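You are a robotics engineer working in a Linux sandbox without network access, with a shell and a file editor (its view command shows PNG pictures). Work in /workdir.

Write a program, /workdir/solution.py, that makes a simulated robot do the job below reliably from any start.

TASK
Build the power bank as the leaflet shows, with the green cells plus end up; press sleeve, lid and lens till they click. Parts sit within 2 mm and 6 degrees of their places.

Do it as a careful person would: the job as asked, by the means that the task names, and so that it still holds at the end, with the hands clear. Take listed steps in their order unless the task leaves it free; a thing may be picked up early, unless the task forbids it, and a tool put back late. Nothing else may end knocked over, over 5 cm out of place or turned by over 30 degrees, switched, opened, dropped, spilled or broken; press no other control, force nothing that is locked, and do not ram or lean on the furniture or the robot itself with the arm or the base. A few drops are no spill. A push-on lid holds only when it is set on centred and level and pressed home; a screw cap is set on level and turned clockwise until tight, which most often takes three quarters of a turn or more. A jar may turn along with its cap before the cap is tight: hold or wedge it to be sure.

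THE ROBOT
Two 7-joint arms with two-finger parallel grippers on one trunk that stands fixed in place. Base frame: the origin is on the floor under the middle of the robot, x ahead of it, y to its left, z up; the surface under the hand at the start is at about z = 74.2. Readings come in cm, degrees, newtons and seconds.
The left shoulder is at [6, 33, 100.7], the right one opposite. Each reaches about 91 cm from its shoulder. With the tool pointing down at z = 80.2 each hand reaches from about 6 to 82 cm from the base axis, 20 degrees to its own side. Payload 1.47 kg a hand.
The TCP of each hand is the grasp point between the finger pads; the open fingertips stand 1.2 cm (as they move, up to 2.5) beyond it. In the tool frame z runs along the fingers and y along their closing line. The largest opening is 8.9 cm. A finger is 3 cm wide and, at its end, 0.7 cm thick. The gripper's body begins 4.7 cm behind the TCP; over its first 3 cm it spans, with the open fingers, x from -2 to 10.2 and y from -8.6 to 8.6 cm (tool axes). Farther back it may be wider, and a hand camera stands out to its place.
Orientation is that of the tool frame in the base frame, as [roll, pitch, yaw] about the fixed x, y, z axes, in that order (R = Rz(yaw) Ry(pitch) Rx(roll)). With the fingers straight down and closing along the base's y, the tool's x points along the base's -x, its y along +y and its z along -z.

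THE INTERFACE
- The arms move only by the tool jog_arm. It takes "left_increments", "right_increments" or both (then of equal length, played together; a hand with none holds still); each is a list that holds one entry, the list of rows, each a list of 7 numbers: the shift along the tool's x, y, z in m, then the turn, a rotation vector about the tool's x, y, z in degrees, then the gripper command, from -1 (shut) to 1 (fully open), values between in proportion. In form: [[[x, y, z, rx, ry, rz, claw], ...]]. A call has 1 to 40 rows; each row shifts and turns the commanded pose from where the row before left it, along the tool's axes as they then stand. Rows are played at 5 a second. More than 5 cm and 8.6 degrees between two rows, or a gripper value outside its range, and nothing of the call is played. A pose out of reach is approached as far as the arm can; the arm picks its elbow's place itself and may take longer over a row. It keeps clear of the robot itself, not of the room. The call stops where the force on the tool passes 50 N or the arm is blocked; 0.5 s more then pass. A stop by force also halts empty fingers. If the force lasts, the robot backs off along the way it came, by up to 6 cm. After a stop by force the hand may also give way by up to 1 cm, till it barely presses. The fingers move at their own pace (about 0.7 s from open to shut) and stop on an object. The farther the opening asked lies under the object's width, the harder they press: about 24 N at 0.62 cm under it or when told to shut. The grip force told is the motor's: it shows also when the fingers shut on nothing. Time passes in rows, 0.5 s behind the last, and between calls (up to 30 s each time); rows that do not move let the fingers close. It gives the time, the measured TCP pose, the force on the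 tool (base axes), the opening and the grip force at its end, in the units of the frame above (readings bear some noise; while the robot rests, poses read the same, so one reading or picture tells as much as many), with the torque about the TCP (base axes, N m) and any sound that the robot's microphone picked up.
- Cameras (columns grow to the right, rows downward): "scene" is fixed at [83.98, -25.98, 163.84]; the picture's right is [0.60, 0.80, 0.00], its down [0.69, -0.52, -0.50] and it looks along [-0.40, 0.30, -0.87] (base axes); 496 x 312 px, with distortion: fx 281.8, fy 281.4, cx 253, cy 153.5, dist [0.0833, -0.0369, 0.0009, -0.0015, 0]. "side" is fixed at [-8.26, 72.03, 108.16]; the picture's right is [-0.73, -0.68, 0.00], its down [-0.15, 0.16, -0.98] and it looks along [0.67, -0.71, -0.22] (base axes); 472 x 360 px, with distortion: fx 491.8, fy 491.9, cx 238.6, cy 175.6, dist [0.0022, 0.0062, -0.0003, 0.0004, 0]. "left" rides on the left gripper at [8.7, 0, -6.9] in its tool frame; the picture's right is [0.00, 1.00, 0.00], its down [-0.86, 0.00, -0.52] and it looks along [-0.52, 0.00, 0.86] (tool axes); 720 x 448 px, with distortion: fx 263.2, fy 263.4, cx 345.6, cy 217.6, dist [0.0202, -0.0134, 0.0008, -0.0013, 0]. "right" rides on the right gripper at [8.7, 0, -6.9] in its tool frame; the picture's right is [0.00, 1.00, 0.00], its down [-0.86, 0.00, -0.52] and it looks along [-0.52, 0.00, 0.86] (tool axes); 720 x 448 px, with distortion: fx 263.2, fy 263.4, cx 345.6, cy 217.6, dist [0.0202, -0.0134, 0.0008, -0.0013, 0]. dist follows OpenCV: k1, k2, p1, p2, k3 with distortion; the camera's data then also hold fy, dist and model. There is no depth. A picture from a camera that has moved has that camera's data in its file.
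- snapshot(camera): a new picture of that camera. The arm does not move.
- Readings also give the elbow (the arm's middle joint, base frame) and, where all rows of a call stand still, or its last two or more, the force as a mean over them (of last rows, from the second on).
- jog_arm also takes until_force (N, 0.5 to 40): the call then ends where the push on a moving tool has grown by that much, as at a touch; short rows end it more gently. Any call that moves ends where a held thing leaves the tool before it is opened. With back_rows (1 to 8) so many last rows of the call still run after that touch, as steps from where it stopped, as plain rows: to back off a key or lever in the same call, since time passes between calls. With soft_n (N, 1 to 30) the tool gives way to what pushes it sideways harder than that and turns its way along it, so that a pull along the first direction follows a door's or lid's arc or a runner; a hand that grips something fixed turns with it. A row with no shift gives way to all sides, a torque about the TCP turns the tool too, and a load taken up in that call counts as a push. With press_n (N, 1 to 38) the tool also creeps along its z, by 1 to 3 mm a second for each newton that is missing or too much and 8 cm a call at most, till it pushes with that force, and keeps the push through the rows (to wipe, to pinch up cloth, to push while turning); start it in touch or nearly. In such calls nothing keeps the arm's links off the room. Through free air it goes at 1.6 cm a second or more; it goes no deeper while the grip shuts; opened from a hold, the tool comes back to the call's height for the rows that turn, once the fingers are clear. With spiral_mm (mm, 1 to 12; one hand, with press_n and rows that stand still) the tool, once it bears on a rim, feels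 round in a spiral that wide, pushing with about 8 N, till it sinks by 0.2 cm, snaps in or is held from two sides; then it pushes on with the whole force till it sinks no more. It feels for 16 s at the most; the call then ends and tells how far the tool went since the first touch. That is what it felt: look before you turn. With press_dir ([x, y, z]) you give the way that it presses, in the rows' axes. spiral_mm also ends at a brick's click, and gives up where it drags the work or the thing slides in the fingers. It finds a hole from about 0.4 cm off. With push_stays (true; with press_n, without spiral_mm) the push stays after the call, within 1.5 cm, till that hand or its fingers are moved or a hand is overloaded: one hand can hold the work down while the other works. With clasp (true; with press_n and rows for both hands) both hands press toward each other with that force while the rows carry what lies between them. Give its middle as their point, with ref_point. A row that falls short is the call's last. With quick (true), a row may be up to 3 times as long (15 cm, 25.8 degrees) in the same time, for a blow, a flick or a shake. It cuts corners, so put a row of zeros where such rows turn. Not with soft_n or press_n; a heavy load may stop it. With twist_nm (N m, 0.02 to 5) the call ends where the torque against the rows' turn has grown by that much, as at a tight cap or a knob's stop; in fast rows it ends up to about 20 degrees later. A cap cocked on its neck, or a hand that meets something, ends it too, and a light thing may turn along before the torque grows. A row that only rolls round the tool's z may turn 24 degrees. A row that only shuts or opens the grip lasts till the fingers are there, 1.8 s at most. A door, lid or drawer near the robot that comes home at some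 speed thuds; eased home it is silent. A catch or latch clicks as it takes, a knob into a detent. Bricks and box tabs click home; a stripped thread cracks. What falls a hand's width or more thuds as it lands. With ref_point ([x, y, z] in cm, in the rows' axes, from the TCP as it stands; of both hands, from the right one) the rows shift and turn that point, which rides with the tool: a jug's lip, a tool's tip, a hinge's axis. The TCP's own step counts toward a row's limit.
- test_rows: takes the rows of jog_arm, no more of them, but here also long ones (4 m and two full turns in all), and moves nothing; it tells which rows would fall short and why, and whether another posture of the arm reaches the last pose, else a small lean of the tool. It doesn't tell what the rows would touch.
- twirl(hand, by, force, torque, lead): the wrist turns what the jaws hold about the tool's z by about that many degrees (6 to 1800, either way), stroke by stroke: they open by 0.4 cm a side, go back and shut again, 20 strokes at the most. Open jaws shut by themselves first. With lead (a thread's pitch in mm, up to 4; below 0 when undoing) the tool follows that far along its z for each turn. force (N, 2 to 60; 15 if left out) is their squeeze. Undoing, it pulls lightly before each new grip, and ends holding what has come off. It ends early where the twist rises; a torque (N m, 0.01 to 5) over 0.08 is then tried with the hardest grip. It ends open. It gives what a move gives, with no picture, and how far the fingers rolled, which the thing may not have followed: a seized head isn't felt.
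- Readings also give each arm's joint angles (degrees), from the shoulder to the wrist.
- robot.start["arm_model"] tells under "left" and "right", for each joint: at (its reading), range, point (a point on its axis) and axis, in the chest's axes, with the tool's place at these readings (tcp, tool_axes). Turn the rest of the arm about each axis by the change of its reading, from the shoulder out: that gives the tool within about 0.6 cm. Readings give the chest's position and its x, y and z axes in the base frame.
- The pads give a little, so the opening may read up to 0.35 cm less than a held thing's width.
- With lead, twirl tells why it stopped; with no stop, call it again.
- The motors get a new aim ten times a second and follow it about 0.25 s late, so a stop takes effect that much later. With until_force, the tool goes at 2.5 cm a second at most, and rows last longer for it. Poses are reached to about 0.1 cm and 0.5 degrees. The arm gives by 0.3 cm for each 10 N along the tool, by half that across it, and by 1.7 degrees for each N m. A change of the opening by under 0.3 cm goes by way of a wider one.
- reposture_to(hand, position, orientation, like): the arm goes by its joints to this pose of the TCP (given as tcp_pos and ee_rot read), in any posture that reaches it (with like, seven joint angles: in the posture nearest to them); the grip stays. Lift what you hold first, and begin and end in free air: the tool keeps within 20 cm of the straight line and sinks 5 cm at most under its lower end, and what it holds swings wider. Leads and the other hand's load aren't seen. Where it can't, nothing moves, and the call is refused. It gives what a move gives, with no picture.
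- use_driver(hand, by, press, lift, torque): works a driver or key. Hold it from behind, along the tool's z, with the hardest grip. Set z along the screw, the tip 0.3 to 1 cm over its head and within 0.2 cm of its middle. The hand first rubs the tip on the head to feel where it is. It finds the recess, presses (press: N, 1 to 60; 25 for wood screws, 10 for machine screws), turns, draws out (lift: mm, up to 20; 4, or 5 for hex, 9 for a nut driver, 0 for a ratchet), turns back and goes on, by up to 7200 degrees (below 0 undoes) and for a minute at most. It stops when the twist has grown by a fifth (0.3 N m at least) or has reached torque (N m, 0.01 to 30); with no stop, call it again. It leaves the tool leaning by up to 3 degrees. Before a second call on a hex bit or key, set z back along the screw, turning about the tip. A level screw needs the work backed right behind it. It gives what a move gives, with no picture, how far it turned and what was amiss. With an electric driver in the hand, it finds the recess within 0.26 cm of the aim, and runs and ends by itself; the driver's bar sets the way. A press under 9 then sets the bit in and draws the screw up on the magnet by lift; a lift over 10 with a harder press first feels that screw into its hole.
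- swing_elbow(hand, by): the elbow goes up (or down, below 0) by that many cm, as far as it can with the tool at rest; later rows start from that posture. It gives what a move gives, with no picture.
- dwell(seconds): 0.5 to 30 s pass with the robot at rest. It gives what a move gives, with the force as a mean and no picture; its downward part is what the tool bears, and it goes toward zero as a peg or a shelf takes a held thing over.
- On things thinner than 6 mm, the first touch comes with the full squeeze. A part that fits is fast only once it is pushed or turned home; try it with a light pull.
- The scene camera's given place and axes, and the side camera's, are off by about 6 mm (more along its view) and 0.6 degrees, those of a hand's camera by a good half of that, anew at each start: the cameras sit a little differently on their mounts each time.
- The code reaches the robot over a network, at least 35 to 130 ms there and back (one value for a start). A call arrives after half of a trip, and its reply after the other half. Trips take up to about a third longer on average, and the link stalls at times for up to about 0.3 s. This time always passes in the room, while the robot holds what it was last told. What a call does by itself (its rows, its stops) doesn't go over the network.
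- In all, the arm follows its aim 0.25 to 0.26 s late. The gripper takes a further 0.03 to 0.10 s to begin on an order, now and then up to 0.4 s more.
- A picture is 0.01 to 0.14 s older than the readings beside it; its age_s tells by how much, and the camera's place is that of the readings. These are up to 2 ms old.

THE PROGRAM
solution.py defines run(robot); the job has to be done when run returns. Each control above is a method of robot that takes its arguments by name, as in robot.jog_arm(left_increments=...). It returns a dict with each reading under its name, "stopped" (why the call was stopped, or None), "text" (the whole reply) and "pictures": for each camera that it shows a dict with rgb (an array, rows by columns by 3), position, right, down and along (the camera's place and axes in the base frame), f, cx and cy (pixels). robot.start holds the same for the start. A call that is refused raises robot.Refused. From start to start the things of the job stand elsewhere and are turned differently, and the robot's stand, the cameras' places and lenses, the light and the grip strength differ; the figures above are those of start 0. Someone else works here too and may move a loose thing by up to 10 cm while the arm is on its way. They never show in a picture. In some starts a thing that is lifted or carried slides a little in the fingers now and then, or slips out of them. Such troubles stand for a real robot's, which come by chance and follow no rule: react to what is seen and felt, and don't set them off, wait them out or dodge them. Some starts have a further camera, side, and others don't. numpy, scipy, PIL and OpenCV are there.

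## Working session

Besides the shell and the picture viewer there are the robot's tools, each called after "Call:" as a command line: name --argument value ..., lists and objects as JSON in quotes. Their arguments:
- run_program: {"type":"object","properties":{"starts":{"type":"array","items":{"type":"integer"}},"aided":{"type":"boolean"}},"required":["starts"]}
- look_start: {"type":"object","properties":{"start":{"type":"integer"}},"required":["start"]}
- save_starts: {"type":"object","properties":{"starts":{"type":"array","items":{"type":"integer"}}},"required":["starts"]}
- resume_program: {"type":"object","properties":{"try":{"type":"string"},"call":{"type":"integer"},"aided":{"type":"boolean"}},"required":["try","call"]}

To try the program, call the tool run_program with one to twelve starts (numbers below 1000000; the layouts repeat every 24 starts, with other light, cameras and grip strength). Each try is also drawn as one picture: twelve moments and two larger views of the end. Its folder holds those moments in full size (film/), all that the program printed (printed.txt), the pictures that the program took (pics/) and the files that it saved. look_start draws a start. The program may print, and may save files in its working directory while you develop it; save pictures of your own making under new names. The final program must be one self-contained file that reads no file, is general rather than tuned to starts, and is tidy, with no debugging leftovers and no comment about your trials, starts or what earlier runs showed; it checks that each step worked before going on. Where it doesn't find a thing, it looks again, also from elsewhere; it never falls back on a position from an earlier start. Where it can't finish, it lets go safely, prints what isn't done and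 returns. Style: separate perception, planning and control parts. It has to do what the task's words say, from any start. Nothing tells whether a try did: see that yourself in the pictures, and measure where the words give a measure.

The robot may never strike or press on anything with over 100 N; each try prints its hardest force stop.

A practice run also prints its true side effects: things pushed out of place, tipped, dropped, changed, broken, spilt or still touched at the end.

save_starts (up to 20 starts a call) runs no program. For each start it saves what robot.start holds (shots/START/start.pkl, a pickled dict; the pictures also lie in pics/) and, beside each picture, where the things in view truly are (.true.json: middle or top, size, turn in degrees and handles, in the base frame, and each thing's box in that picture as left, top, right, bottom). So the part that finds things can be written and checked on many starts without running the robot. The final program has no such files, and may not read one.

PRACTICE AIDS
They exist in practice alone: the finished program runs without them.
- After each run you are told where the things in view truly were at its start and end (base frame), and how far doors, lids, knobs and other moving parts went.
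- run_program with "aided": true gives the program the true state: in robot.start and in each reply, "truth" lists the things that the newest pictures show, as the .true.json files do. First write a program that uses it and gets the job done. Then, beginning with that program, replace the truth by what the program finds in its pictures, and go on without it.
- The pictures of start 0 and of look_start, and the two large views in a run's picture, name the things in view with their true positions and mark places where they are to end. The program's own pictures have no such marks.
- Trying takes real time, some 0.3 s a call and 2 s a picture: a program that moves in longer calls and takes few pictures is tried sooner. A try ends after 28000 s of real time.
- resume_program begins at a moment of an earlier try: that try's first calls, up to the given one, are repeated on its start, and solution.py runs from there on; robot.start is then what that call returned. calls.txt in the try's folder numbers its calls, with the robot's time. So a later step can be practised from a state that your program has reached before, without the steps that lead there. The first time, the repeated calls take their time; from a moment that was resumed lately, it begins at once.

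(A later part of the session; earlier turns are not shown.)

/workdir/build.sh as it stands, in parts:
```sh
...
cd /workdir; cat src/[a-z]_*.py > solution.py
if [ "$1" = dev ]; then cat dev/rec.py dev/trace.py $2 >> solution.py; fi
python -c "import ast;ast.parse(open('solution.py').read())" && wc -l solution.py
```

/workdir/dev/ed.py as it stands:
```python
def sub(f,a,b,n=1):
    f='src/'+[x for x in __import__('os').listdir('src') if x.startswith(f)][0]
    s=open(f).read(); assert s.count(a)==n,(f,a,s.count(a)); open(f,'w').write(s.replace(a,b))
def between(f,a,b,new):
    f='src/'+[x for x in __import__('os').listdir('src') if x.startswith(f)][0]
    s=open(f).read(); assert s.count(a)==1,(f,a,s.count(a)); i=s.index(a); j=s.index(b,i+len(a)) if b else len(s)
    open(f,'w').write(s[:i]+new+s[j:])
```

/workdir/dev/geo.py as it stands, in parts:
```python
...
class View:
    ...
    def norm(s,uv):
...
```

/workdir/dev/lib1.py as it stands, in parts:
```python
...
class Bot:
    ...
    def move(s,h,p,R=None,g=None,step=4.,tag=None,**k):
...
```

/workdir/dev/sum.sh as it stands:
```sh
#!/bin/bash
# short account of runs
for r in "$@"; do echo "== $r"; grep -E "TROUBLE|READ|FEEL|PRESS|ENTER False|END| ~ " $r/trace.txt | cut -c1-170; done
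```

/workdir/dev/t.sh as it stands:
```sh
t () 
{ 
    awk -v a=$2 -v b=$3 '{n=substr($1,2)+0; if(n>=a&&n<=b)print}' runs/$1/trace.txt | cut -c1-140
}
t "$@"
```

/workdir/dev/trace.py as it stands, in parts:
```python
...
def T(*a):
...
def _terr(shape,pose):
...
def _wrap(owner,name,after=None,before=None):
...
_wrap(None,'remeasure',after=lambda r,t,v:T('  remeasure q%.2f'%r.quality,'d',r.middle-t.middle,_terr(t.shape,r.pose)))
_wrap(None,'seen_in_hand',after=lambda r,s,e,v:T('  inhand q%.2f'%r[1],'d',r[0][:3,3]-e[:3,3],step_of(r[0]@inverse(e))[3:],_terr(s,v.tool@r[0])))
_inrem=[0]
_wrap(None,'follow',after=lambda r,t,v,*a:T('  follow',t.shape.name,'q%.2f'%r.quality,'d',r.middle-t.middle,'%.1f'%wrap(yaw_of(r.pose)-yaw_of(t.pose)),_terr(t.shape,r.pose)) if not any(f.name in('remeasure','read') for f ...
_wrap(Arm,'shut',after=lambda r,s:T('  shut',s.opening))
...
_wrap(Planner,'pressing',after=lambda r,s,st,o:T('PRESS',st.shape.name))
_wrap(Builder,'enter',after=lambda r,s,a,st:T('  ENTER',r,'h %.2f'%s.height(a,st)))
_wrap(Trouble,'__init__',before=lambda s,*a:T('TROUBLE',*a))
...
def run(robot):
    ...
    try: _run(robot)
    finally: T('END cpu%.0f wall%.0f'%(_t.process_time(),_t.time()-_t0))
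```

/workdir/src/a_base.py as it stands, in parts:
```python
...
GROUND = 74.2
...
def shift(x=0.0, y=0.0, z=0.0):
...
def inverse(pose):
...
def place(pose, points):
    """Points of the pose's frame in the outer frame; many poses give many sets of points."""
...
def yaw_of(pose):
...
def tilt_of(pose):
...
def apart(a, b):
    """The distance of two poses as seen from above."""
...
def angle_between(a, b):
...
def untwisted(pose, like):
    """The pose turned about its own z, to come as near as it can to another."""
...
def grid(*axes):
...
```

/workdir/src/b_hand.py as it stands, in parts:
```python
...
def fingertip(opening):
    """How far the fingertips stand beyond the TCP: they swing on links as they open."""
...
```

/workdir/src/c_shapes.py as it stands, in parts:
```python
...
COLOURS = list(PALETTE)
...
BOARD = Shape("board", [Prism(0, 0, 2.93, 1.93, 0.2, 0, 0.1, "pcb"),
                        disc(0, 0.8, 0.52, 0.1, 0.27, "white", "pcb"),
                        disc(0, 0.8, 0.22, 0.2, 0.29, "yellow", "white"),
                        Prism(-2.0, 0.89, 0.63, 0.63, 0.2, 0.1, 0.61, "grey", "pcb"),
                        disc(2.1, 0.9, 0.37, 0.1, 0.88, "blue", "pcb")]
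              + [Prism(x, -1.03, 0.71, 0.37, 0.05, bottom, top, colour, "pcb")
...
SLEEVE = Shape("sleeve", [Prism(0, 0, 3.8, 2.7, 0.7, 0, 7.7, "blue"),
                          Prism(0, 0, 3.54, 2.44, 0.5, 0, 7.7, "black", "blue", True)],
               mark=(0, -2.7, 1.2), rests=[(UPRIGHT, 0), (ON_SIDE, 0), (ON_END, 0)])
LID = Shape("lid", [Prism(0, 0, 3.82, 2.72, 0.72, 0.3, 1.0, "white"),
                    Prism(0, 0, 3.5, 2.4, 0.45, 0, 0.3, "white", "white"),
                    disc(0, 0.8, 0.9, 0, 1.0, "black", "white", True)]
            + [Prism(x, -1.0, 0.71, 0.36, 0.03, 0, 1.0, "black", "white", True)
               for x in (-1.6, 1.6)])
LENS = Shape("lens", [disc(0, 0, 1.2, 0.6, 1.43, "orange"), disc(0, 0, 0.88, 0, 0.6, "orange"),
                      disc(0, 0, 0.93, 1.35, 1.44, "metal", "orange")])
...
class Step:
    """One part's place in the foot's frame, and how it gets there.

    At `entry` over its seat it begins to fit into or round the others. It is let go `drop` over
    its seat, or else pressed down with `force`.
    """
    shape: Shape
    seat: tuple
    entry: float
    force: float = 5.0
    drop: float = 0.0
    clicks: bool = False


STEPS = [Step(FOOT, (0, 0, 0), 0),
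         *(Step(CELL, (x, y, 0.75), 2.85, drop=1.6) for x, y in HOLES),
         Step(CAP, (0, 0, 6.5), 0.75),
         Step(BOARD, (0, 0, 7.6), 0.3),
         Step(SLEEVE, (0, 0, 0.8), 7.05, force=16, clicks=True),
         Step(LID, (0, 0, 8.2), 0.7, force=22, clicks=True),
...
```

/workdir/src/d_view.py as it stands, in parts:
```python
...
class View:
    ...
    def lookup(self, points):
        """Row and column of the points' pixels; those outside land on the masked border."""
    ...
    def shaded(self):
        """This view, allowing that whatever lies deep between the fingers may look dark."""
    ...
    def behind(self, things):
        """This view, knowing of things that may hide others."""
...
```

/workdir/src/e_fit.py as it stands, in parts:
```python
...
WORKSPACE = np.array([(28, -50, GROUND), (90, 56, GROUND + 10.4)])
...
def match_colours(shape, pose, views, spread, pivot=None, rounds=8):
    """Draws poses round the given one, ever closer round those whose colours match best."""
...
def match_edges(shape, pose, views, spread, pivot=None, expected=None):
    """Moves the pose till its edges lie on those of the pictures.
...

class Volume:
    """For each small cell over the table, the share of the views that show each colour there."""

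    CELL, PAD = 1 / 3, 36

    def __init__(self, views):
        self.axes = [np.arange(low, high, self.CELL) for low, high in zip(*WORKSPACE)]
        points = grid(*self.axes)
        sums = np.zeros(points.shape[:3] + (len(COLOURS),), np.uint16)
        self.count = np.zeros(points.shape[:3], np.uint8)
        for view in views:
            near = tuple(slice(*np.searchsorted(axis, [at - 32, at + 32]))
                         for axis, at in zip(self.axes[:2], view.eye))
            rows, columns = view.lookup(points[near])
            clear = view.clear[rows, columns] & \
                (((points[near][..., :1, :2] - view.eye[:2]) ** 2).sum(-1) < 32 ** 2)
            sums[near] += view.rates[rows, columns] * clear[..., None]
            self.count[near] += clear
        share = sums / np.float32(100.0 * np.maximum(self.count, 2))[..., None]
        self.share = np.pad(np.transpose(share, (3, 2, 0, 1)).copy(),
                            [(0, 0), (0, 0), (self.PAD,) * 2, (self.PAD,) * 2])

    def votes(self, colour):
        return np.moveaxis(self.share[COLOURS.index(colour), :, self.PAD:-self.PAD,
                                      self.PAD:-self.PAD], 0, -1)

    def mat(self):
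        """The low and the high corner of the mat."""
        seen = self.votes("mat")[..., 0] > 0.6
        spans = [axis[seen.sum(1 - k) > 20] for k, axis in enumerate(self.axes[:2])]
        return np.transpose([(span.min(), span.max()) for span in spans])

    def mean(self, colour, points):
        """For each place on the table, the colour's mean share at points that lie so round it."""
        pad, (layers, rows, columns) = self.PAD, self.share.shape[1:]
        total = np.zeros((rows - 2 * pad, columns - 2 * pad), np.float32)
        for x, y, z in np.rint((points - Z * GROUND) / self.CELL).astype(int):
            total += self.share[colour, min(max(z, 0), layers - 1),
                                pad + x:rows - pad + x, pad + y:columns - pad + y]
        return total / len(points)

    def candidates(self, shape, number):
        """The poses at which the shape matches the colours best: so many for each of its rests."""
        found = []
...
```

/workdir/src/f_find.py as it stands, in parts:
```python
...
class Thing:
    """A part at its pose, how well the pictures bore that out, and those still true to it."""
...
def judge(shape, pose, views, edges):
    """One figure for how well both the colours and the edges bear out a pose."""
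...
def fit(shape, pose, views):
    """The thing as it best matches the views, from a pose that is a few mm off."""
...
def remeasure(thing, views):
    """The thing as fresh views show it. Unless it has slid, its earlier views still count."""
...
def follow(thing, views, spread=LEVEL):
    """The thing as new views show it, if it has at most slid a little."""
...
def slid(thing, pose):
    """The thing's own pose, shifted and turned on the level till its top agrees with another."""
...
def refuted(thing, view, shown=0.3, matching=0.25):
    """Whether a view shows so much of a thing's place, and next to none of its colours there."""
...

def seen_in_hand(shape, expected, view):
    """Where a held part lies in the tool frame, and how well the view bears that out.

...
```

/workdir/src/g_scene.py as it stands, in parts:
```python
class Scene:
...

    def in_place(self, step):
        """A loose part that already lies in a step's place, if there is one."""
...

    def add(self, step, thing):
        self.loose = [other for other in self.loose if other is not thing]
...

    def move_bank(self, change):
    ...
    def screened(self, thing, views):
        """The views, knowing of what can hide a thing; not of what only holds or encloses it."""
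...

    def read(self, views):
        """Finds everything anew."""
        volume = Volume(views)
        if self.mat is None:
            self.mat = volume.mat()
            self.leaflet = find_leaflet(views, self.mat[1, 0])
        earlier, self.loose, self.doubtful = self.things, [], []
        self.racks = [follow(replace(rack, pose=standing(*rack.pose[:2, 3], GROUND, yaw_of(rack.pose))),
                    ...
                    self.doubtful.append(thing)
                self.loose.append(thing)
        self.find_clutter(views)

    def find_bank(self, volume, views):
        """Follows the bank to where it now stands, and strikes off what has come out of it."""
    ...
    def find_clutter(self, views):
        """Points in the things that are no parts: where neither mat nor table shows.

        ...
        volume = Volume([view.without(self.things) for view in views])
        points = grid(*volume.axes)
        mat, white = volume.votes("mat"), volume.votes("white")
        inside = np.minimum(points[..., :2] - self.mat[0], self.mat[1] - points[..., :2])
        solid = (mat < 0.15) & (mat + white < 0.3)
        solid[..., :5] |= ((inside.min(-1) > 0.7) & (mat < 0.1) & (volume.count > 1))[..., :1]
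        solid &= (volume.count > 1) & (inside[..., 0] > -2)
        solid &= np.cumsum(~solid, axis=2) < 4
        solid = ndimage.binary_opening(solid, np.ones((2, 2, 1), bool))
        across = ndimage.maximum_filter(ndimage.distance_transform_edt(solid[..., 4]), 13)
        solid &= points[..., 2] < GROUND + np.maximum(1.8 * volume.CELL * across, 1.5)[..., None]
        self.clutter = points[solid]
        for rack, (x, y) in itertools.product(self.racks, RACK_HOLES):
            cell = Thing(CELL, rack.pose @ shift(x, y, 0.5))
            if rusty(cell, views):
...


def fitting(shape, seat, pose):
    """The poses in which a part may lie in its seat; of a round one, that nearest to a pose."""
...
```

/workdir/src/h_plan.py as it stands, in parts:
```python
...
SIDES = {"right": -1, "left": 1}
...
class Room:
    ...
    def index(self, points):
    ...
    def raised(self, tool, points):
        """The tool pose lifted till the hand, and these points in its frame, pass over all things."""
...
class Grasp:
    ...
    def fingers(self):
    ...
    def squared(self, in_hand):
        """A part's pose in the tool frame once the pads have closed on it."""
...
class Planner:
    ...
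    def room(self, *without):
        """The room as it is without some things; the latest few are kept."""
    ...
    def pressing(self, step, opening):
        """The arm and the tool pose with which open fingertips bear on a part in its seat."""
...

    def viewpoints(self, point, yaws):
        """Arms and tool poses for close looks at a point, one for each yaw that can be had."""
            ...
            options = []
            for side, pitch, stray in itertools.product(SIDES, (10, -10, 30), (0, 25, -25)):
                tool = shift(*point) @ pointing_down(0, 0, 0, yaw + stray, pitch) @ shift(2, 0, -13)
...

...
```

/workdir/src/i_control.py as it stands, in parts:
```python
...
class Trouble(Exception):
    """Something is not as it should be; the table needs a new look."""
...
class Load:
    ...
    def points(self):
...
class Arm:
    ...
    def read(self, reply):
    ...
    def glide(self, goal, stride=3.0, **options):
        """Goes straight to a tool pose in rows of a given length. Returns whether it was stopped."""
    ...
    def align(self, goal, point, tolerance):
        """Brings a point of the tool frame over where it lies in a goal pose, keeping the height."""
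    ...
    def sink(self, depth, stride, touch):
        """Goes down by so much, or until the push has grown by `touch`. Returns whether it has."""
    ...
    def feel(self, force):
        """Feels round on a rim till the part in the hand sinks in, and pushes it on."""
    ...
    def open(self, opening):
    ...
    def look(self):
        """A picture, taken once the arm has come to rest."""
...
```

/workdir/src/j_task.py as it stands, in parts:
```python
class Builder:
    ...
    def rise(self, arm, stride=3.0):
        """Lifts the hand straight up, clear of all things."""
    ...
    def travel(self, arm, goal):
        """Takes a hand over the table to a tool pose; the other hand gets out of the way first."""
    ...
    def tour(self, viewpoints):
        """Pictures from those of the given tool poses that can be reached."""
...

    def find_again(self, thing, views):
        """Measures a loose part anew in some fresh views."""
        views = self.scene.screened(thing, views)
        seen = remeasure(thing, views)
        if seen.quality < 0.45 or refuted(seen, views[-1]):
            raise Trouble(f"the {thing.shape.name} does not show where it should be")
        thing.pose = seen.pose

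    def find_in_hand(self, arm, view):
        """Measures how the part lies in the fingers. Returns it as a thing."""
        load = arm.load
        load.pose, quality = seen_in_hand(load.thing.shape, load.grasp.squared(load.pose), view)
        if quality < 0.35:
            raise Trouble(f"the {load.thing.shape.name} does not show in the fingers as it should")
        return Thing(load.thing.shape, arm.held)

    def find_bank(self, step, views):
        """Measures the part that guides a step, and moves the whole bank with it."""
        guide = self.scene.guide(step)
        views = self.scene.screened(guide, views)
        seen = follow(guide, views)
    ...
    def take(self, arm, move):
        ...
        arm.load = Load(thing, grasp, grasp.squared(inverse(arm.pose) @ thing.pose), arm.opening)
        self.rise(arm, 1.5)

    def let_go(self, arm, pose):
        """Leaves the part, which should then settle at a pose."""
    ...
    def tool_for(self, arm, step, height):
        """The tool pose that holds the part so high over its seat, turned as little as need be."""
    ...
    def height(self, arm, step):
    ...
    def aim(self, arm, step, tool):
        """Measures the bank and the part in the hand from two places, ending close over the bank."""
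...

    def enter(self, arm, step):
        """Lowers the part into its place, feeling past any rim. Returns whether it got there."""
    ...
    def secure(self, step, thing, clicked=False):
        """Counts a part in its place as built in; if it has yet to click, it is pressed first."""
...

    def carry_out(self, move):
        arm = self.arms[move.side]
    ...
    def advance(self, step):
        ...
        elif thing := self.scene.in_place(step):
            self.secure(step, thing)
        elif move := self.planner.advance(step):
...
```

```bash
cd /workdir; for s in 7 14; do ls runs/020_start$s; cat runs/020_start$s/printed.txt; tail -2 runs/020_start$s/calls.txt | cut -c1-200; done; free -m; nproc; cat /sys/fs/cgroup/memory.max /sys/fs/cgroup/memory.events 2>/dev/null; dmesg 2>/dev/null | tail -5; dev/sum.sh runs/020_start{5,6,9,10,11,12,16} | grep -v "MOVE\|READ" | cut -c1-90
```

```text
calls.txt
film
film.png
log.pkl
pics
printed.txt
solution.py
61 72.0 s dwell
62 72.0 s snapshot
calls.txt
film
film.png
log.pkl
pics
printed.txt
solution.py
trace.txt
74 120.9 s dwell
75 121.0 s snapshot
               total        used        free      shared  buff/cache   available
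Mem:            3984         323        3692          13         185        3661
Swap:              0           0           0
2
== runs/020_start5
#164   FEEL went [-0.02 -0.06 -1.21] F [0.5 1.6 3.8]  []
#314   FEEL went [-0.05 -0.02 -1.35] F [0.9 0.2 1. ]  ['stopped in row 3 (left hand): it s
#372   FEEL went [ 0.17 -0.16 -0.25] F [0.2 0.6 4. ]  []
#450   FEEL went [ 0.13  0.01 -0.03] F [-2.3  2.2  7.3]  []
#479   FEEL went [ 0.15  0.08 -0.02] F [-2.3 -0.7  1.2] click ['stopped in row 3 (right ha
#485 END cpu101 wall903
== runs/020_start6
#274   FEEL went [-0.33  0.13 -1.99] F [-0.1 -1.6  0.7]  ['stopped in row 3 (left hand): i
#286 TROUBLE the cap does not show where it should be
#432   FEEL went [ 0.08  0.06 -1.77] F [-0.8 -1.   0.3] click ['stopped in row 3 (right ha
#498 END cpu118 wall851
== runs/020_start9
#275   FEEL went [ 0.17  0.14 -1.29] F [3.  0.6 3.4]  []
#416 END cpu88 wall792
== runs/020_start10
#96 TROUBLE the green cell has left the fingers
#225   FEEL went [ 0.01  0.11 -1.23] F [-0.1  0.3  0.2]  ['stopped in row 3 (left hand): i
#292 TROUBLE the green cell has left the fingers
#494 TROUBLE the board has left the fingers
#611   FEEL went [ 0.07 -0.02 -1.17] F [ 0.1 -1.2  0. ] click ['stopped in row 3 (left han
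#675 END cpu188 wall1057
== runs/020_start11
#370   FEEL went [ 0.07 -0.01 -0.49] F [-0.5 -0.6  0.3] click ['stopped in row 3 (right ha
#399   FEEL went [ 0.26  0.42 -0.11] F [-1.5 -0.3  0.5] click ['stopped in row 3 (right ha
#430 PRESS lens
#437 END cpu87 wall772
== runs/020_start12
#242 TROUBLE the green cell has left the fingers
#438   FEEL went [-0.13  0.12  0.01] F [ 1.5 -1.7  4.8]  []
#439   FEEL went [-0.05  0.24  0.  ] F [-0.5 -1.6  5.3]  []
#439   ENTER False h 0.26
#494 TROUBLE the sleeve does not show where it should be
#584   FEEL went [ 0.01  0.05 -0.09] F [ 0.3  0.6 -0.2] click ['stopped in row 3 (right ha
#614   FEEL went [ 0.12  0.07 -0.13] F [-0.7 -1.4  0.8] click ['stopped in row 3 (right ha
#644   FEEL went [ 0.13  0.13 -0.52] F [-0.7 -0.2  1.5] click ['stopped in row 3 (right ha
#650 END cpu145 wall1057
== runs/020_start16
#90 TROUBLE the foot has left the fingers
#300   FEEL went [-0.09 -0.03 -1.13] F [ 1.4 -2.5  6.7]  []
#373   FEEL went [-0.12  0.03 -0.01] F [ 1.9 -1.1  5.2]  []
#428   FEEL went [ 0.05 -0.02 -2.66] F [-0.2  0.5  0.5] click ['stopped in row 3 (left han
#460   FEEL went [ 0.11  0.15 -0.13] F [-1.8  0.2  2. ] click ['stopped in row 3 (right ha
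#495 END cpu133 wall959
```

```bash
cd /workdir && python dev/txt.py runs/020_start5 369 377 board | cut -c1-260 | sed 's/"stopped[^"]*"/STOP/'; dev/t.sh 020_start5 373 380;python dev/txt.py runs/020_start5 376 376 cap;  python dev/txt.py runs/020_start5 482 485 board| cut -c1-200; python dev/txt.py runs/020_start5 482 482 lid;python dev/txt.py runs/020_start5 482 482 sleeve; echo;  dev/t.sh 020_start12 426 454 | grep -v "remeasure\|align"; echo; dev/t.sh 020_start16 362 378 | grep -v "remeasure\|align"; echo; dev/t.sh 020_start11 388 437 | grep -v "remeasure\|align"
```

```text
369 jog_arm r 618.1 [47.72, -0.95, 86.42] [179.9, 0.3, 91.7] [0.2, 1.4, 0.4] 0.7 {} [] [([48.7, -0.8, 83.6], -88.0, 1)]
370 jog_arm r 619.1 [47.73, -0.94, 85.99] [179.9, 0.3, 91.7] [0.3, 0.3, 0.4] 0.7 {'until_force': 4} [] [([48.7, -0.8, 83.2], -88.0, 1)]
371 jog_arm r 621.4 [47.84, -0.85, 85.55] [179.9, 0.2, 91.7] [-0.9, -0.1, 0.1] 0.7 {'until_force': 3} [STOP] [([
372 jog_arm r 638.6 [48.01, -1.01, 85.3] [179.9, -0.1, 91.5] [0.2, 0.6, 4.0] 0.68 {'press_n': 5.0, 'spiral_mm': 3} ['the right tool went since the first touch: [0.13, -0.24, -0.22]'] [([49.0, -0.9, 82.6], -89.0, 4)]
373 jog_arm r 639.7 [47.99, -1.11, 85.06] [179.9, 0.0, 91.4] [0.1, -0.2, 0.2] 1.66 {} [] [([49.0, -0.9, 82.6], -88.0, 4)]
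374 jog_arm r 641.0 [47.94, -1.18, 88.39] [180.0, 0.0, 92.4] [0.5, -0.3, -0.1] 1.66 {} [] [([49.0, -0.9, 82.6], -88.0, 4)]
375 dwell r 642.1 [47.95, -1.15, 88.49] [180.0, 0.0, 92.4] [0.3, 0.6, 1.1] 1.66 {} [] [([49.0, -0.9, 82.6], -88.0, 4)]
376 snapshot r None None None None None {}  [([49.0, -0.9, 82.6], -88.0, 4)]
377 jog_arm l 645.4 [37.99, 40.04, 104.0] [180.0, 0.2, -150.0] [0.8, -0.7, 0.2] 6.82 {} [] [([49.0, -0.9, 82.6], -88.0, 4)]
#376   follow board q0.85 d [ 0.31 -0.06  0.  ] -0.6 err[-0.04 -0.04 -0.18] y-0.9 t0.0/4
#376 MOVE sleeve left (73.4,5.8,80.5 y27 t12) ~ (49.1,13.0,80.4 y0 t12) c1.1 o6.8 cpu96 wall728
376 snapshot r None None None None None {}  [([48.7, -0.9, 81.4], -89.0, 0)]
482 dwell r 832.6 [50.33, -0.62, 89.58] [-179.8, -0.4, -178.2] [-0.3, -0.2, 0.6] 3.72 {} [] [([49.3, -0.7, 82.6], -87.0, 4)]
483 snapshot r None None None None None {}  [([49.3, -0.7, 82.6], -87.0, 4)]
484 reposture_to r 834.6 [37.95, -24.03, 104.01] [179.6, 0.1, 149.8] [0.8, -0.5, 0.6] 3.72 {} [] [([49.3, -0.7, 82.6], -87.0, 4)]
485 reposture_to l 835.4 [37.98, 39.98, 104.01] [179.9, 0.0, -149.9] [0.2, 0.4, 0.1] 6.79 {} [] [([49.3, -0.7, 82.6], -87.0, 4)]
482 dwell r 832.6 [50.33, -0.62, 89.58] [-179.8, -0.4, -178.2] [-0.3, -0.2, 0.6] 3.72 {} [] [([49.1, -0.7, 83.0], -87.0, 0)]
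482 dwell r 832.6 [50.33, -0.62, 89.58] [-179.8, -0.4, -178.2] [-0.3, -0.2, 0.6] 3.72 {} [] [([49.1, -0.7, 79.0], -88.0, 0)]

#428   inhand q0.97 d [-0.08  0.04 -0.06] [ 0.03 -0.83 -0.09] err[ 0.04 -0.15  0.03] y0.1 t0.9/1
#428   follow cells q0.89 d [ 0.07 -0.1   0.  ] 0.2 
#432   inhand q0.96 d [0.2  0.   0.14] [ 0.    0.67 -0.06] err[-0.02  0.06  0.21] y0.4 t1.2/1
#432   follow cells q0.89 d [-0.  0.  0.] 0.1 
#434   sink 0.30 went 0.27 lat [ 0.01 -0.01] F [ 0.2  0.5 -0.7]  
#437   sink 1.52 went 0.87 lat [0.06 0.06] F [ 0.2  0.1 -0.1] STOP 
#438   FEEL went [-0.13  0.12  0.01] F [ 1.5 -1.7  4.8]  []
#439   FEEL went [-0.05  0.24  0.  ] F [-0.5 -1.6  5.3]  []
#439   ENTER False h 0.26
#444   inhand q0.95 d [-0.03  0.02  0.08] [ 0.01  0.03 -0.05] err[ 0.   -0.01  0.19] y0.3 t0.5/1
#444   follow cells q0.93 d [0.06 0.07 0.  ] 0.3 
#448   inhand q0.98 d [-0.07  0.01  0.04] [ 0.   -0.39 -0.06] err[ 0.03 -0.05  0.15] y-0.2 t0.6/1
#448   follow cells q0.91 d [-0.  0.  0.] 0.0 
#451   sink 0.34 went 0.38 lat [-0.    0.01] F [-0.2  0.7  0.6]  
#453   sink 1.50 went 0.99 lat [0.03 0.09] F [-0.4  0.6  0.3] STOP 
#453   ENTER True h 0.11

#364   inhand q0.93 d [-0.1  -0.03 -0.05] [-0.07 -0.52  0.18] err[-0.05 -0.04  0.01] y0.6 t0.8/2
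#364   follow cells q0.87 d [ 0.03 -0.   -0.  ] 0.3 
#368   inhand q0.97 d [ 0.01 -0.07 -0.02] [-0.1  -0.44  0.22] err[-0.01 -0.02  0.1 ] y0.1 t0.8/2
#368   follow cells q0.87 d [-0.  0.  0.] 0.0 
#370   sink 0.44 went 0.39 lat [-0.05  0.11] F [-0.4  0.2 -0.4]  
#372   sink 1.54 went 0.98 lat [0.04 0.04] F [-0.2  0.3  0.4] STOP 
#373   FEEL went [-0.12  0.03 -0.01] F [ 1.9 -1.1  5.2]  []
#373   ENTER True h 0.15
#377   follow cap q0.95 d [ 0.11 -0.04 -0.  ] 0.4 err[-0.07 -0.07 -0.05] y0.4 t0.3/0
#377 MOVE board right (48.6,-28.2,77.7 y27 t19) > (42.5,3.7,85.1 y-81 t0) c1.9 o1.6 cpu127 wall811

#388   inhand q0.93 d [-0.09  0.01 -0.02] [-0.01 -0.15  0.08] err[ 0.03 -0.05  0.07] y0.0 t0.1/0
#388   follow sleeve q0.74 d [0.01 0.02 0.  ] -0.0 err[ 0.01 -0.08 -0.08] y0.0 t0.0/0
#392   inhand q0.99 d [ 0.   -0.03  0.01] [-0.01  0.07  0.08] err[-0.05 -0.06 -0.  ] y0.0 t0.1/0
#392   follow sleeve q0.78 d [-0. -0. -0.] 0.0 err[ 0.01 -0.08 -0.08] y0.1 t0.0/0
#394   sink 0.66 went 0.77 lat [-0.02 -0.08] F [ 0.  -0.5 -0.6]  
#398   sink 1.47 went 0.88 lat [-0.08 -0.06] F [ 0.3 -0.3 -0.1] STOP 
#399   FEEL went [ 0.26  0.42 -0.11] F [-1.5 -0.3  0.5] click ['stopped in row 3 (right hand): it sank and bears again, or is held from two 
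#399   ENTER True h 0.08
#403   follow lid q0.99 d [0.22 0.41 0.  ] -0.2 err[-0.07 -0.07 -0.03] y-0.1 t0.0/0
#403 MOVE lens right (42.7,5.4,77.4 y-158 t0) > (59.6,-9.0,86.0 y-0 t0) c0.8 o3.7 cpu86 wall722
#409   sink 9.74 went 9.65 lat [0.02 0.04] F [-0.3 -0.6 -0.2]  click
#413   sink 1.77 went 1.90 lat [-0.1  -0.06] F [ 0.8 -1.1  0.6]  click
#414   shut 2.33
#418   inhand q0.93 d [ 0.07 -0.02  0.01] [-0.   -0.19 -0.  ] err[ 0.   -0.06 -0.  ] y0.0 t0.2/0
#418   follow lid q0.95 d [-0.    0.04  0.  ] -0.0 err[-0.08 -0.03 -0.03] y-0.2 t0.0/0
#422   inhand q0.75 d [-0.03 -0.02 -0.01] [ 0.   -0.01 -0.  ] err[-0.   -0.01 -0.03] y0.0 t0.1/0
#422   follow lid q0.95 d [0. 0. 0.] 0.0 err[-0.07 -0.03 -0.03] y-0.2 t0.0/0
#423   sink 0.53 went 0.44 lat [-0.01  0.15] F [-0.6 -0.2 -0.3]  
#425   sink 1.43 went 0.90 lat [ 0.01 -0.04] F [0.2 0.8 1.3] STOP 
#426   sink 0.93 went 0.01 lat [-0.   -0.03] F [0.3 0.2 2.4] STOP 
#426   ENTER True h 0.12
#430   follow lens q0.98 d [ 0.14 -0.06  0.  ] -0.0 err[ 0.17 -0.09 -0.21] y0.0 t0.0/0
#430 PRESS lens
#433   sink 3.54 went 2.93 lat [-0.12 -0.08] F [-0.8  0.1  0. ] STOP click
#434   sink 1.50 went -0.14 lat [ 0.44 -0.17] F [-1.  -4.1  4.6] STOP click
#437 END cpu87 wall772
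```

```bash
cd /workdir && python dev/t_slide.py runs/020_start{5,6,9,10,11,12,16} | cut -c1-230; dev/t.sh 020_start6 262 287 | grep -v "align"; dev/t.sh 020_start12 484 495;  for s in 10:96 10:292 10:494 12:242 16:90; do python dev/txt.py runs/020_start${s%:*} ${s#*:} ${s#*:} | cut -c1-100; done
```

```text
runs/020_start5 229 green cell 235:[-0.1  0.1  0.1] t1/0 238:[-0.1  0.1  0.4] t0/0
runs/020_start9 164 green cell 166:[0.1 0.  0.2] t0/0 169:[0.1 0.1 0.4] t2/0
runs/020_start12 424 yellow contact cap 429:[ 0.  -0.   0.4] t0/0
runs/020_start12 571 blue sleeve 576:[ 0.  -0.   0.3] t1/0 581:[ 0. -0.  1.] t0/0
runs/020_start16 208 green cell 210:[-0.1  0.   0.3] t1/0
runs/020_start16 289 green cell 300:[0.2 0.1 0.1] t3/0
runs/020_start16 335 green cell 337:[-0.1  0.1  0.3] t1/0
#262   shut 1.79
#266   inhand q0.74 d [-0.01 -0.03 -0.01] [ 0.07  0.04 -0.  ] err[ 0.06  0.07 -0.09] y0.0 t0.0/1
#266   follow foot q0.73 d [ 0.06 -0.04  0.  ] -0.5 err[ 0.04 -0.06 -0.03] y-0.1 t0.0/0
#270   inhand q0.84 d [ 0.01 -0.05 -0.  ] [ 0.12  0.06 -0.  ] err[-0.01  0.02 -0.07] y0.0 t0.1/1
#270   follow foot q0.72 d [-0.02  0.01  0.  ] 0.1 err[ 0.02 -0.06 -0.03] y-0.0 t0.0/0
#271   sink 4.19 went 4.35 lat [ 0.19 -0.14] F [-0.1 -0.3  0.1]  
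#273   sink 1.55 went 0.56 lat [-0.    0.07] F [-0.2  1.1 -1. ] STOP 
#274   FEEL went [-0.33  0.13 -1.99] F [-0.1 -1.6  0.7]  ['stopped in row 3 (left hand): it sank and bears again, or is held from two sides;
#274   ENTER True h 0.60
#278   follow green cell q0.82 d [-0.81  1.03  0.  ] 0.1 err[ 0.01 -0.03 -0.06] y0.0 t0.0/0
#278 MOVE cap right (61.4,-3.5,76.7 y105 t0) > (44.0,0.1,83.1 y-90 t0) c0.0 o6.1 cpu87 wall582
#283   remeasure q0.97 d [-0.02  0.03  0.  ] err[-0.05 -0.04 -0.02] y0.6 t0.2/0
#284   sink 8.46 went 8.59 lat [-0.03 -0.06] F [-0.2  0.1 -0.7]  
#286   remeasure q0.47 d [-0.  0.  0.] err[ 9.35  1.76 -0.02] y2.6 t0.2/0
#286 TROUBLE the cap does not show where it should be
#487   follow board q0.76 d [-0.08  0.09  0.  ] -0.1 err[-0.04  0.03  0.08] y-0.4 t0.6/0
#487 MOVE sleeve right (67.2,-1.1,81.3 y82 t0) > (51.4,-3.3,82.0 y-89 t1) c0.5 o6.8 cpu123 wall883
#491   remeasure q0.95 d [-0.01  0.   -0.02] err[ 0.04 -0.02  0.1 ] y-0.3 t0.1/0
#492   sink 3.14 went 3.07 lat [ 0.05 -0.01] F [-0.1  0.1 -1.3]  
#494   remeasure q0.52 d [-0.02 -0.04  0.  ] err[2.52 9.24 0.1 ] y4.7 t0.1/0
#494 TROUBLE the sleeve does not show where it should be
96 reposture_to l 158.1 [56.69, 2.3, 92.68] [-179.8, 0.0, -145.2] [-0.9, -0.1, -0.2] 0.0 {} ['heard:
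292 jog_arm l 477.5 [67.25, 29.08, 89.38] [-179.7, 0.0, -26.4] [-0.4, -1.0, 0.5] 0.02 {} ['stopped i
494 reposture_to r 815.5 [46.95, -6.66, 88.43] [-179.7, -0.4, 84.4] [-0.1, 0.1, -0.7] 0.0 {} ['stopp
242 jog_arm l 393.1 [40.02, 31.78, 92.17] [-180.0, -0.1, 24.6] [0.2, 0.5, -0.9] 0.0 {} ['stopped in 
90 reposture_to l 173.9 [43.65, 3.64, 89.07] [179.9, -0.2, -90.1] [-0.9, 0.1, -0.1] 0.02 {} ['heard:
```

```bash
cd /workdir && python - <<'EOF'
import sys; sys.path.insert(0,'dev')
from ed import *
between('e','class Volume:','    def candidates','''class Volume:
    """For each small cell over the table, the per cent of the views that show each colour there."""

    CELL, RIM = 1 / 3, 36

    def __init__(self, views):
        self.axes = [np.arange(low, high, self.CELL) for low, high in zip(*WORKSPACE)]
        self.ground = grid(*self.axes[:2], [0.0])[:, :, 0]
        rows, columns, layers = (len(axis) for axis in self.axes)
        self.count = np.zeros((rows, columns, layers), np.uint8)
        self.share = np.zeros((len(COLOURS), layers, rows + 2 * self.RIM, columns + 2 * self.RIM),
                              np.uint8)
        flat = self.ground.reshape(-1, 3)
        reaches = [np.flatnonzero(np.linalg.norm(flat - view.eye * [1, 1, 0], axis=1) < 32)
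                   for view in views]
        for layer, level in enumerate(self.axes[2]):
            sums, count = np.zeros((len(flat), len(COLOURS)), np.uint16), np.zeros(len(flat), np.uint8)
            for view, near in zip(views, reaches):
                pixels = view.lookup(flat[near] + level * Z)
                sums[near] += view.rates[pixels] * view.clear[pixels][:, None]
                count[near] += view.clear[pixels]
            self.count[..., layer] = count.reshape(rows, columns)
            self.share[:, layer, self.RIM:-self.RIM, self.RIM:-self.RIM] = \\
                (sums.T // np.maximum(count, 2)).reshape(-1, rows, columns)

    def votes(self, colour):
        return np.moveaxis(self.share[COLOURS.index(colour), :, self.RIM:-self.RIM,
                                      self.RIM:-self.RIM], 0, -1)

    def mat(self):
        """The low and the high corner of the mat."""
        seen = self.votes("mat")[..., 0] > 60
        spans = [axis[seen.sum(1 - k) > 20] for k, axis in enumerate(self.axes[:2])]
        return np.transpose([(span.min(), span.max()) for span in spans])

    def mean(self, colour, points):
        """For each place on the table, the colour's mean share at points that lie so round it."""
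        rim, (layers, rows, columns) = self.RIM, self.share.shape[1:]
        total = np.zeros(self.count.shape[:2], np.uint16)
        for x, y, z in np.rint((points - Z * GROUND) / self.CELL).astype(int):
            total += self.share[colour, min(max(z, 0), layers - 1),
                                rim + x:rows - rim + x, rim + y:columns - rim + y]
        return total * np.float32(0.01 / len(points))

''')
between('g','''        points = grid(*volume.axes)''','        for rack, (x, y) in','''        mat, white = volume.votes("mat"), volume.votes("white")
        ground = volume.ground[:, :, None, :2]
        inside = np.minimum(ground - self.mat[0], self.mat[1] - ground)
        solid = (mat < 15) & (mat + white < 30)
        solid[..., :5] |= (inside.min(-1) > 0.7) & (mat[..., :1] < 10) & (volume.count[..., :1] > 1)
        solid &= (volume.count > 1) & (inside[..., 0] > -2)
        solid &= np.cumsum(~solid, axis=2, dtype=np.uint8) < 4
        solid = ndimage.binary_opening(solid, np.ones((2, 2, 1), bool))
        across = ndimage.maximum_filter(ndimage.distance_transform_edt(solid[..., 4]), 13)
        solid &= volume.axes[2] < GROUND + np.maximum(1.8 * volume.CELL * across, 1.5)[..., None]
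        self.clutter = WORKSPACE[0] + np.argwhere(solid) * volume.CELL
''')
sub('g','''                self.loose.append(thing)
        self.find_clutter(views)

''','''                self.loose.append(thing)

''')
sub('g','''    def read(self, views):
        """Finds everything anew."""
''','''    def read(self, views):
        """Finds everything anew."""
        self.find_parts(views)
        self.find_clutter(views)

    def find_parts(self, views):
''')

between('f','def seen_in_hand',None,'''def seen_in_hand(shape, expected, view, carried):
    """Where a held part lies in the tool frame, and how well the view bears that out.

    Just gripped, it is at a known depth; once carried, it may have slid towards the fingertips.
    It is not taken to have swung between the pads unless that fits the view clearly better.
    """
    start, views, fits = view.tool @ expected, [view.shaded()], []
    pads = view.tool @ shift(z=fingertip(view.opening) - 0.6)
    steady = (0.02, 0.04, 0.4, 0.2, 0.3, 0.2) if carried else (0.2, 0.05, 0.02, 0.2, 0.4, 0.2)
    for spread, doubt in ((steady, 0), (np.maximum(steady, (0.2, 0, 0, 0, 8, 0)), 0.15)):
        for pose in (start, match_colours(shape, start, views, spread, pads)):
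            pose, edges = match_edges(shape, pose, views, spread, pads, start)
            fits.append((judge(shape, pose, views, edges) - doubt, inverse(view.tool) @ pose))
    return max(fits, key=lambda found: found[0])[::-1]
''')

between('g','    def in_place(','    def add(','''    def sits(self, step, thing, rise=0.0):
        """Whether a part lies in a step's place, or at most so much too high in it."""
        seat = self.seat(step)
        x, y, z = place(inverse(seat), thing.middle) - step.shape.middle
        askew = min(angle_between(pose, thing.pose) for pose in fitting(step.shape, seat, thing.pose))
        return thing.shape is step.shape and np.hypot(x, y) < 0.35 and abs(z) < 0.2 + rise and \\
            askew < 6 and tilt_of(thing.pose) < (5 if step.shape.round or rise else 1.8)

    def in_place(self, step):
        """A loose part that already lies in a step's place, pressed home or not; or None."""
        return next((thing for thing in self.loose if self.sits(step, thing, 0.3 * step.clicks)), None)

''')

between('c','''    At `entry` over''','''

STEPS''','''    At `entry` over its seat it begins to fit into or round the others. It is let go `drop` over
    its seat, or else pressed down with `force`. A part that the fingers hold off its middle
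    would tip on a rim, so only those with `feel` are pushed about to find their way in.
    """
    shape: Shape
    seat: tuple
    entry: float
    force: float = 5.0
    drop: float = 0.0
    clicks: bool = False
    feel: bool = True
''')
between('c','''         Step(BOARD''',None,'''         Step(BOARD, (0, 0, 7.6), 0.3, feel=False),
         Step(SLEEVE, (0, 0, 0.8), 7.05, force=20, clicks=True),
         Step(LID, (0, 0, 8.2), 0.7, force=24, clicks=True),
         Step(LENS, (0, 0.8, 8.6), 0.6, force=20, clicks=True)]
''')

between('j','    def find_again(','    def find_bank(','''    def find_again(self, thing, views):
        """Measures a loose part anew in some fresh views. If they disagree, the last one counts."""
        views = self.scene.screened(thing, views)
        seen = remeasure(thing, views)
        last = follow(seen, views[-1:])
        if np.linalg.norm(last.middle - seen.middle) > 0.3 and last.quality > seen.quality + 0.1:
            seen = last
        if seen.quality < 0.45 or refuted(seen, views[-1]):
            raise Trouble(f"the {thing.shape.name} does not show where it should be")
        thing.pose = seen.pose

    def find_in_hand(self, arm, view, carried=True):
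        """Measures how the part lies in the fingers. Returns it as a thing."""
        load = arm.load
        load.pose, quality = seen_in_hand(load.thing.shape, load.grasp.squared(load.pose), view, carried)
        if quality < 0.35:
            raise Trouble(f"the {load.thing.shape.name} does not show in the fingers as it should")
        return Thing(load.thing.shape, arm.held)

''')
sub('j','''        self.rise(arm, 1.5)

    def let_go''','''        self.find_in_hand(arm, self.scene.screened(thing, [arm.look()])[0], carried=False)
        self.rise(arm, 1.5)

    def let_go''')
between('j','    def enter(self','    def carry_out(','''    def arrived(self, arm, step):
        if step.clicks:
            return arm.clicked
        return self.height(arm, step) < step.drop + (0.3 if step.drop else 0.14)

    def enter(self, arm, step):
        """Lowers the part into its place, feeling past any rim. Returns whether it got there."""
        point, arm.clicked = arm.load.pose[:3, 3], False
        arm.align(self.tool_for(arm, step, 0), point, 0.1)
        if arm.sink(self.height(arm, step) - step.entry - 0.25, 0.3, 3):
            return False
        arm.align(self.tool_for(arm, step, 0), point, 0.04)
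        arm.sink(self.height(arm, step) - (step.drop or -0.4), 0.1 if step.entry < 3 else 0.15, 3)
        if not self.arrived(arm, step) and step.entry < 1:
            self.find_in_hand(arm, arm.look())
        for attempt in range(3):
            if step.clicks and not arm.clicked and self.height(arm, step) < 0.27:
                arm.sink(self.height(arm, step) + 0.9, 0.08, step.force)
            if step.feel and attempt < 2 and not self.arrived(arm, step):
                arm.feel(step.force)
        if step.drop and self.height(arm, step) < step.drop - 0.3:
            arm.glide(shift(z=step.drop - self.height(arm, step)) @ arm.pose, 0.3)
        return self.arrived(arm, step) or step.clicks and self.height(arm, step) < 0.3

    def build_in(self, arm, move):
        """Takes the part in the hand to its seat, presses it home and checks that it sits there."""
        step, load = move.step, arm.load
        for _ in range(4):
            self.aim(arm, step, move.goal @ inverse(load.pose))
            if self.enter(arm, step):
                break
            arm.glide(shift(z=2) @ arm.pose, 0.5)
            self.rise(arm, 1.5)
        else:
            raise Trouble(f"the {step.shape.name} does not go into its place")
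        self.let_go(arm, self.tool_for(arm, step, 0) @ load.pose)
        if step.clicks and not arm.clicked:
            arm = self.press_home(step)
        self.inspect(arm, step, load.thing)

    def press_home(self, step):
        """Presses the part that lies in a step's place with the fingertips. Returns the arm."""
        opening = 2 * step.shape.half[1] - 0.8
        side, tool = self.planner.pressing(step, opening)
        arm = self.arms[side]
        self.rise(arm)
        arm.open(opening)
        self.travel(arm, self.room(arm).raised(tool, self.points(arm)))
        arm.clicked = False
        arm.sink(arm.pose[2, 3] - tool[2, 3] - 0.7, 0.4, 3)
        arm.align(tool, np.zeros(3), 0.08)
        arm.sink(arm.pose[2, 3] - tool[2, 3] + 1.2, 0.08, step.force + 8)
        home = arm.clicked or abs(arm.pose[2, 3] - tool[2, 3]) < 0.15
        self.rise(arm, 1.5)
        if not home:
            raise Trouble(f"the {step.shape.name} does not click home")
        return arm

    def inspect(self, arm, step, thing):
        """Looks at a part in its place from two sides, and counts it as built in if it sits well."""
        views = [arm.look()] + self.tour(itertools.islice(self.planner.viewpoints(
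            thing.middle, yaw_of(arm.pose) + np.array([-70, 70, 0, -110, 110]), [arm.side]), 1))
        if step.drop:
            self.find_bank(step, [view.behind([thing]) for view in views])
            thing.pose = untwisted(self.scene.seat(step), thing.pose)
        seen = fit(step.shape, thing.pose, self.scene.screened(thing, views))
        pose = slid(thing, untwisted(seen.pose, thing.pose) if step.shape.round else seen.pose)
        if not step.drop and apart(pose, thing.pose) > 0.2:
            self.scene.move_bank(pose @ inverse(thing.pose))
        if seen.quality < 0.4 or not self.scene.sits(step, seen):
            raise Trouble(f"the {step.shape.name} does not sit in its place")
        thing.pose = pose
        self.scene.add(step, thing)

    def adopt(self, step, thing):
        """Finishes a step whose part was found lying in its place."""
        thing.pose = slid(Thing(step.shape, self.scene.seat(step)), thing.pose)
        if step.clicks:
            self.inspect(self.press_home(step), step, thing)
        else:
            self.scene.add(step, thing)

''')
sub('j','self.secure(step, thing)','self.adopt(step, thing)')
sub('h','def viewpoints(self, point, yaws):','def viewpoints(self, point, yaws, sides=SIDES):')
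sub('h','itertools.product(SIDES, (10, -10, 30)','itertools.product(sides, (10, -10, 30)')
s=open('dev/trace.py').read()
s=s.replace("after=lambda r,s,e,v:T('  inhand q%.2f'%r[1]","after=lambda r,s,e,v,c:T('  inhand%s q%.2f'%('' if c else '0',r[1])")
s=s.replace("in('remeasure','read')","in('remeasure','read','find_again')")
s=s.replace("_wrap(Builder,'enter'","""_wrap(Scene,'sits',after=lambda r,s,st,t,*a:None if a else T('  SITS' if r else '  NOTSITS',st.shape.name,'q%.2f'%t.quality,place(inverse(s.seat(st)),t.middle)-st.shape.middle,_terr(t.shape,t.pose)))
_wrap(Builder,'enter'""")
s=s.replace("T('END cpu%.0f wall%.0f'%(_t.process_time(),_t.time()-_t0))","T('END cpu%.0f wall%.0f mem%d'%(_t.process_time(),_t.time()-_t0,__import__('resource').getrusage(0).ru_maxrss//1024))")
open('dev/trace.py','w').write(s)
EOF
sed -i 's/TROUBLE|READ/TROUBLE|NOTSITS|READ/' dev/sum.sh; python dev/t_mem.py
```

```text
import 126 now 114 cpu 1
views 233 now 233 cpu 2
calib 327 now 269 cpu 14
vol 327 now 299 cpu 17
read 327 now 281 cpu 42
room 327 now 282 cpu 43
[('oard', np.float64(0.85)), ('foot', np.float64(0.91)), ('eeve', np.float64(0.91)), ('cap', np.float64(0.93)), ('lid', np.float64(0.94)), ('lens', np.float64(0.91)), ('cell', np.float64(0.94)), ('cell', np.float64(0.9)), ('cell', np.float64(0.89)), ('cell', np.float64(0.88)), ('cell', np.float64(0.85)), ('cell', np.float64(0.83))]
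```

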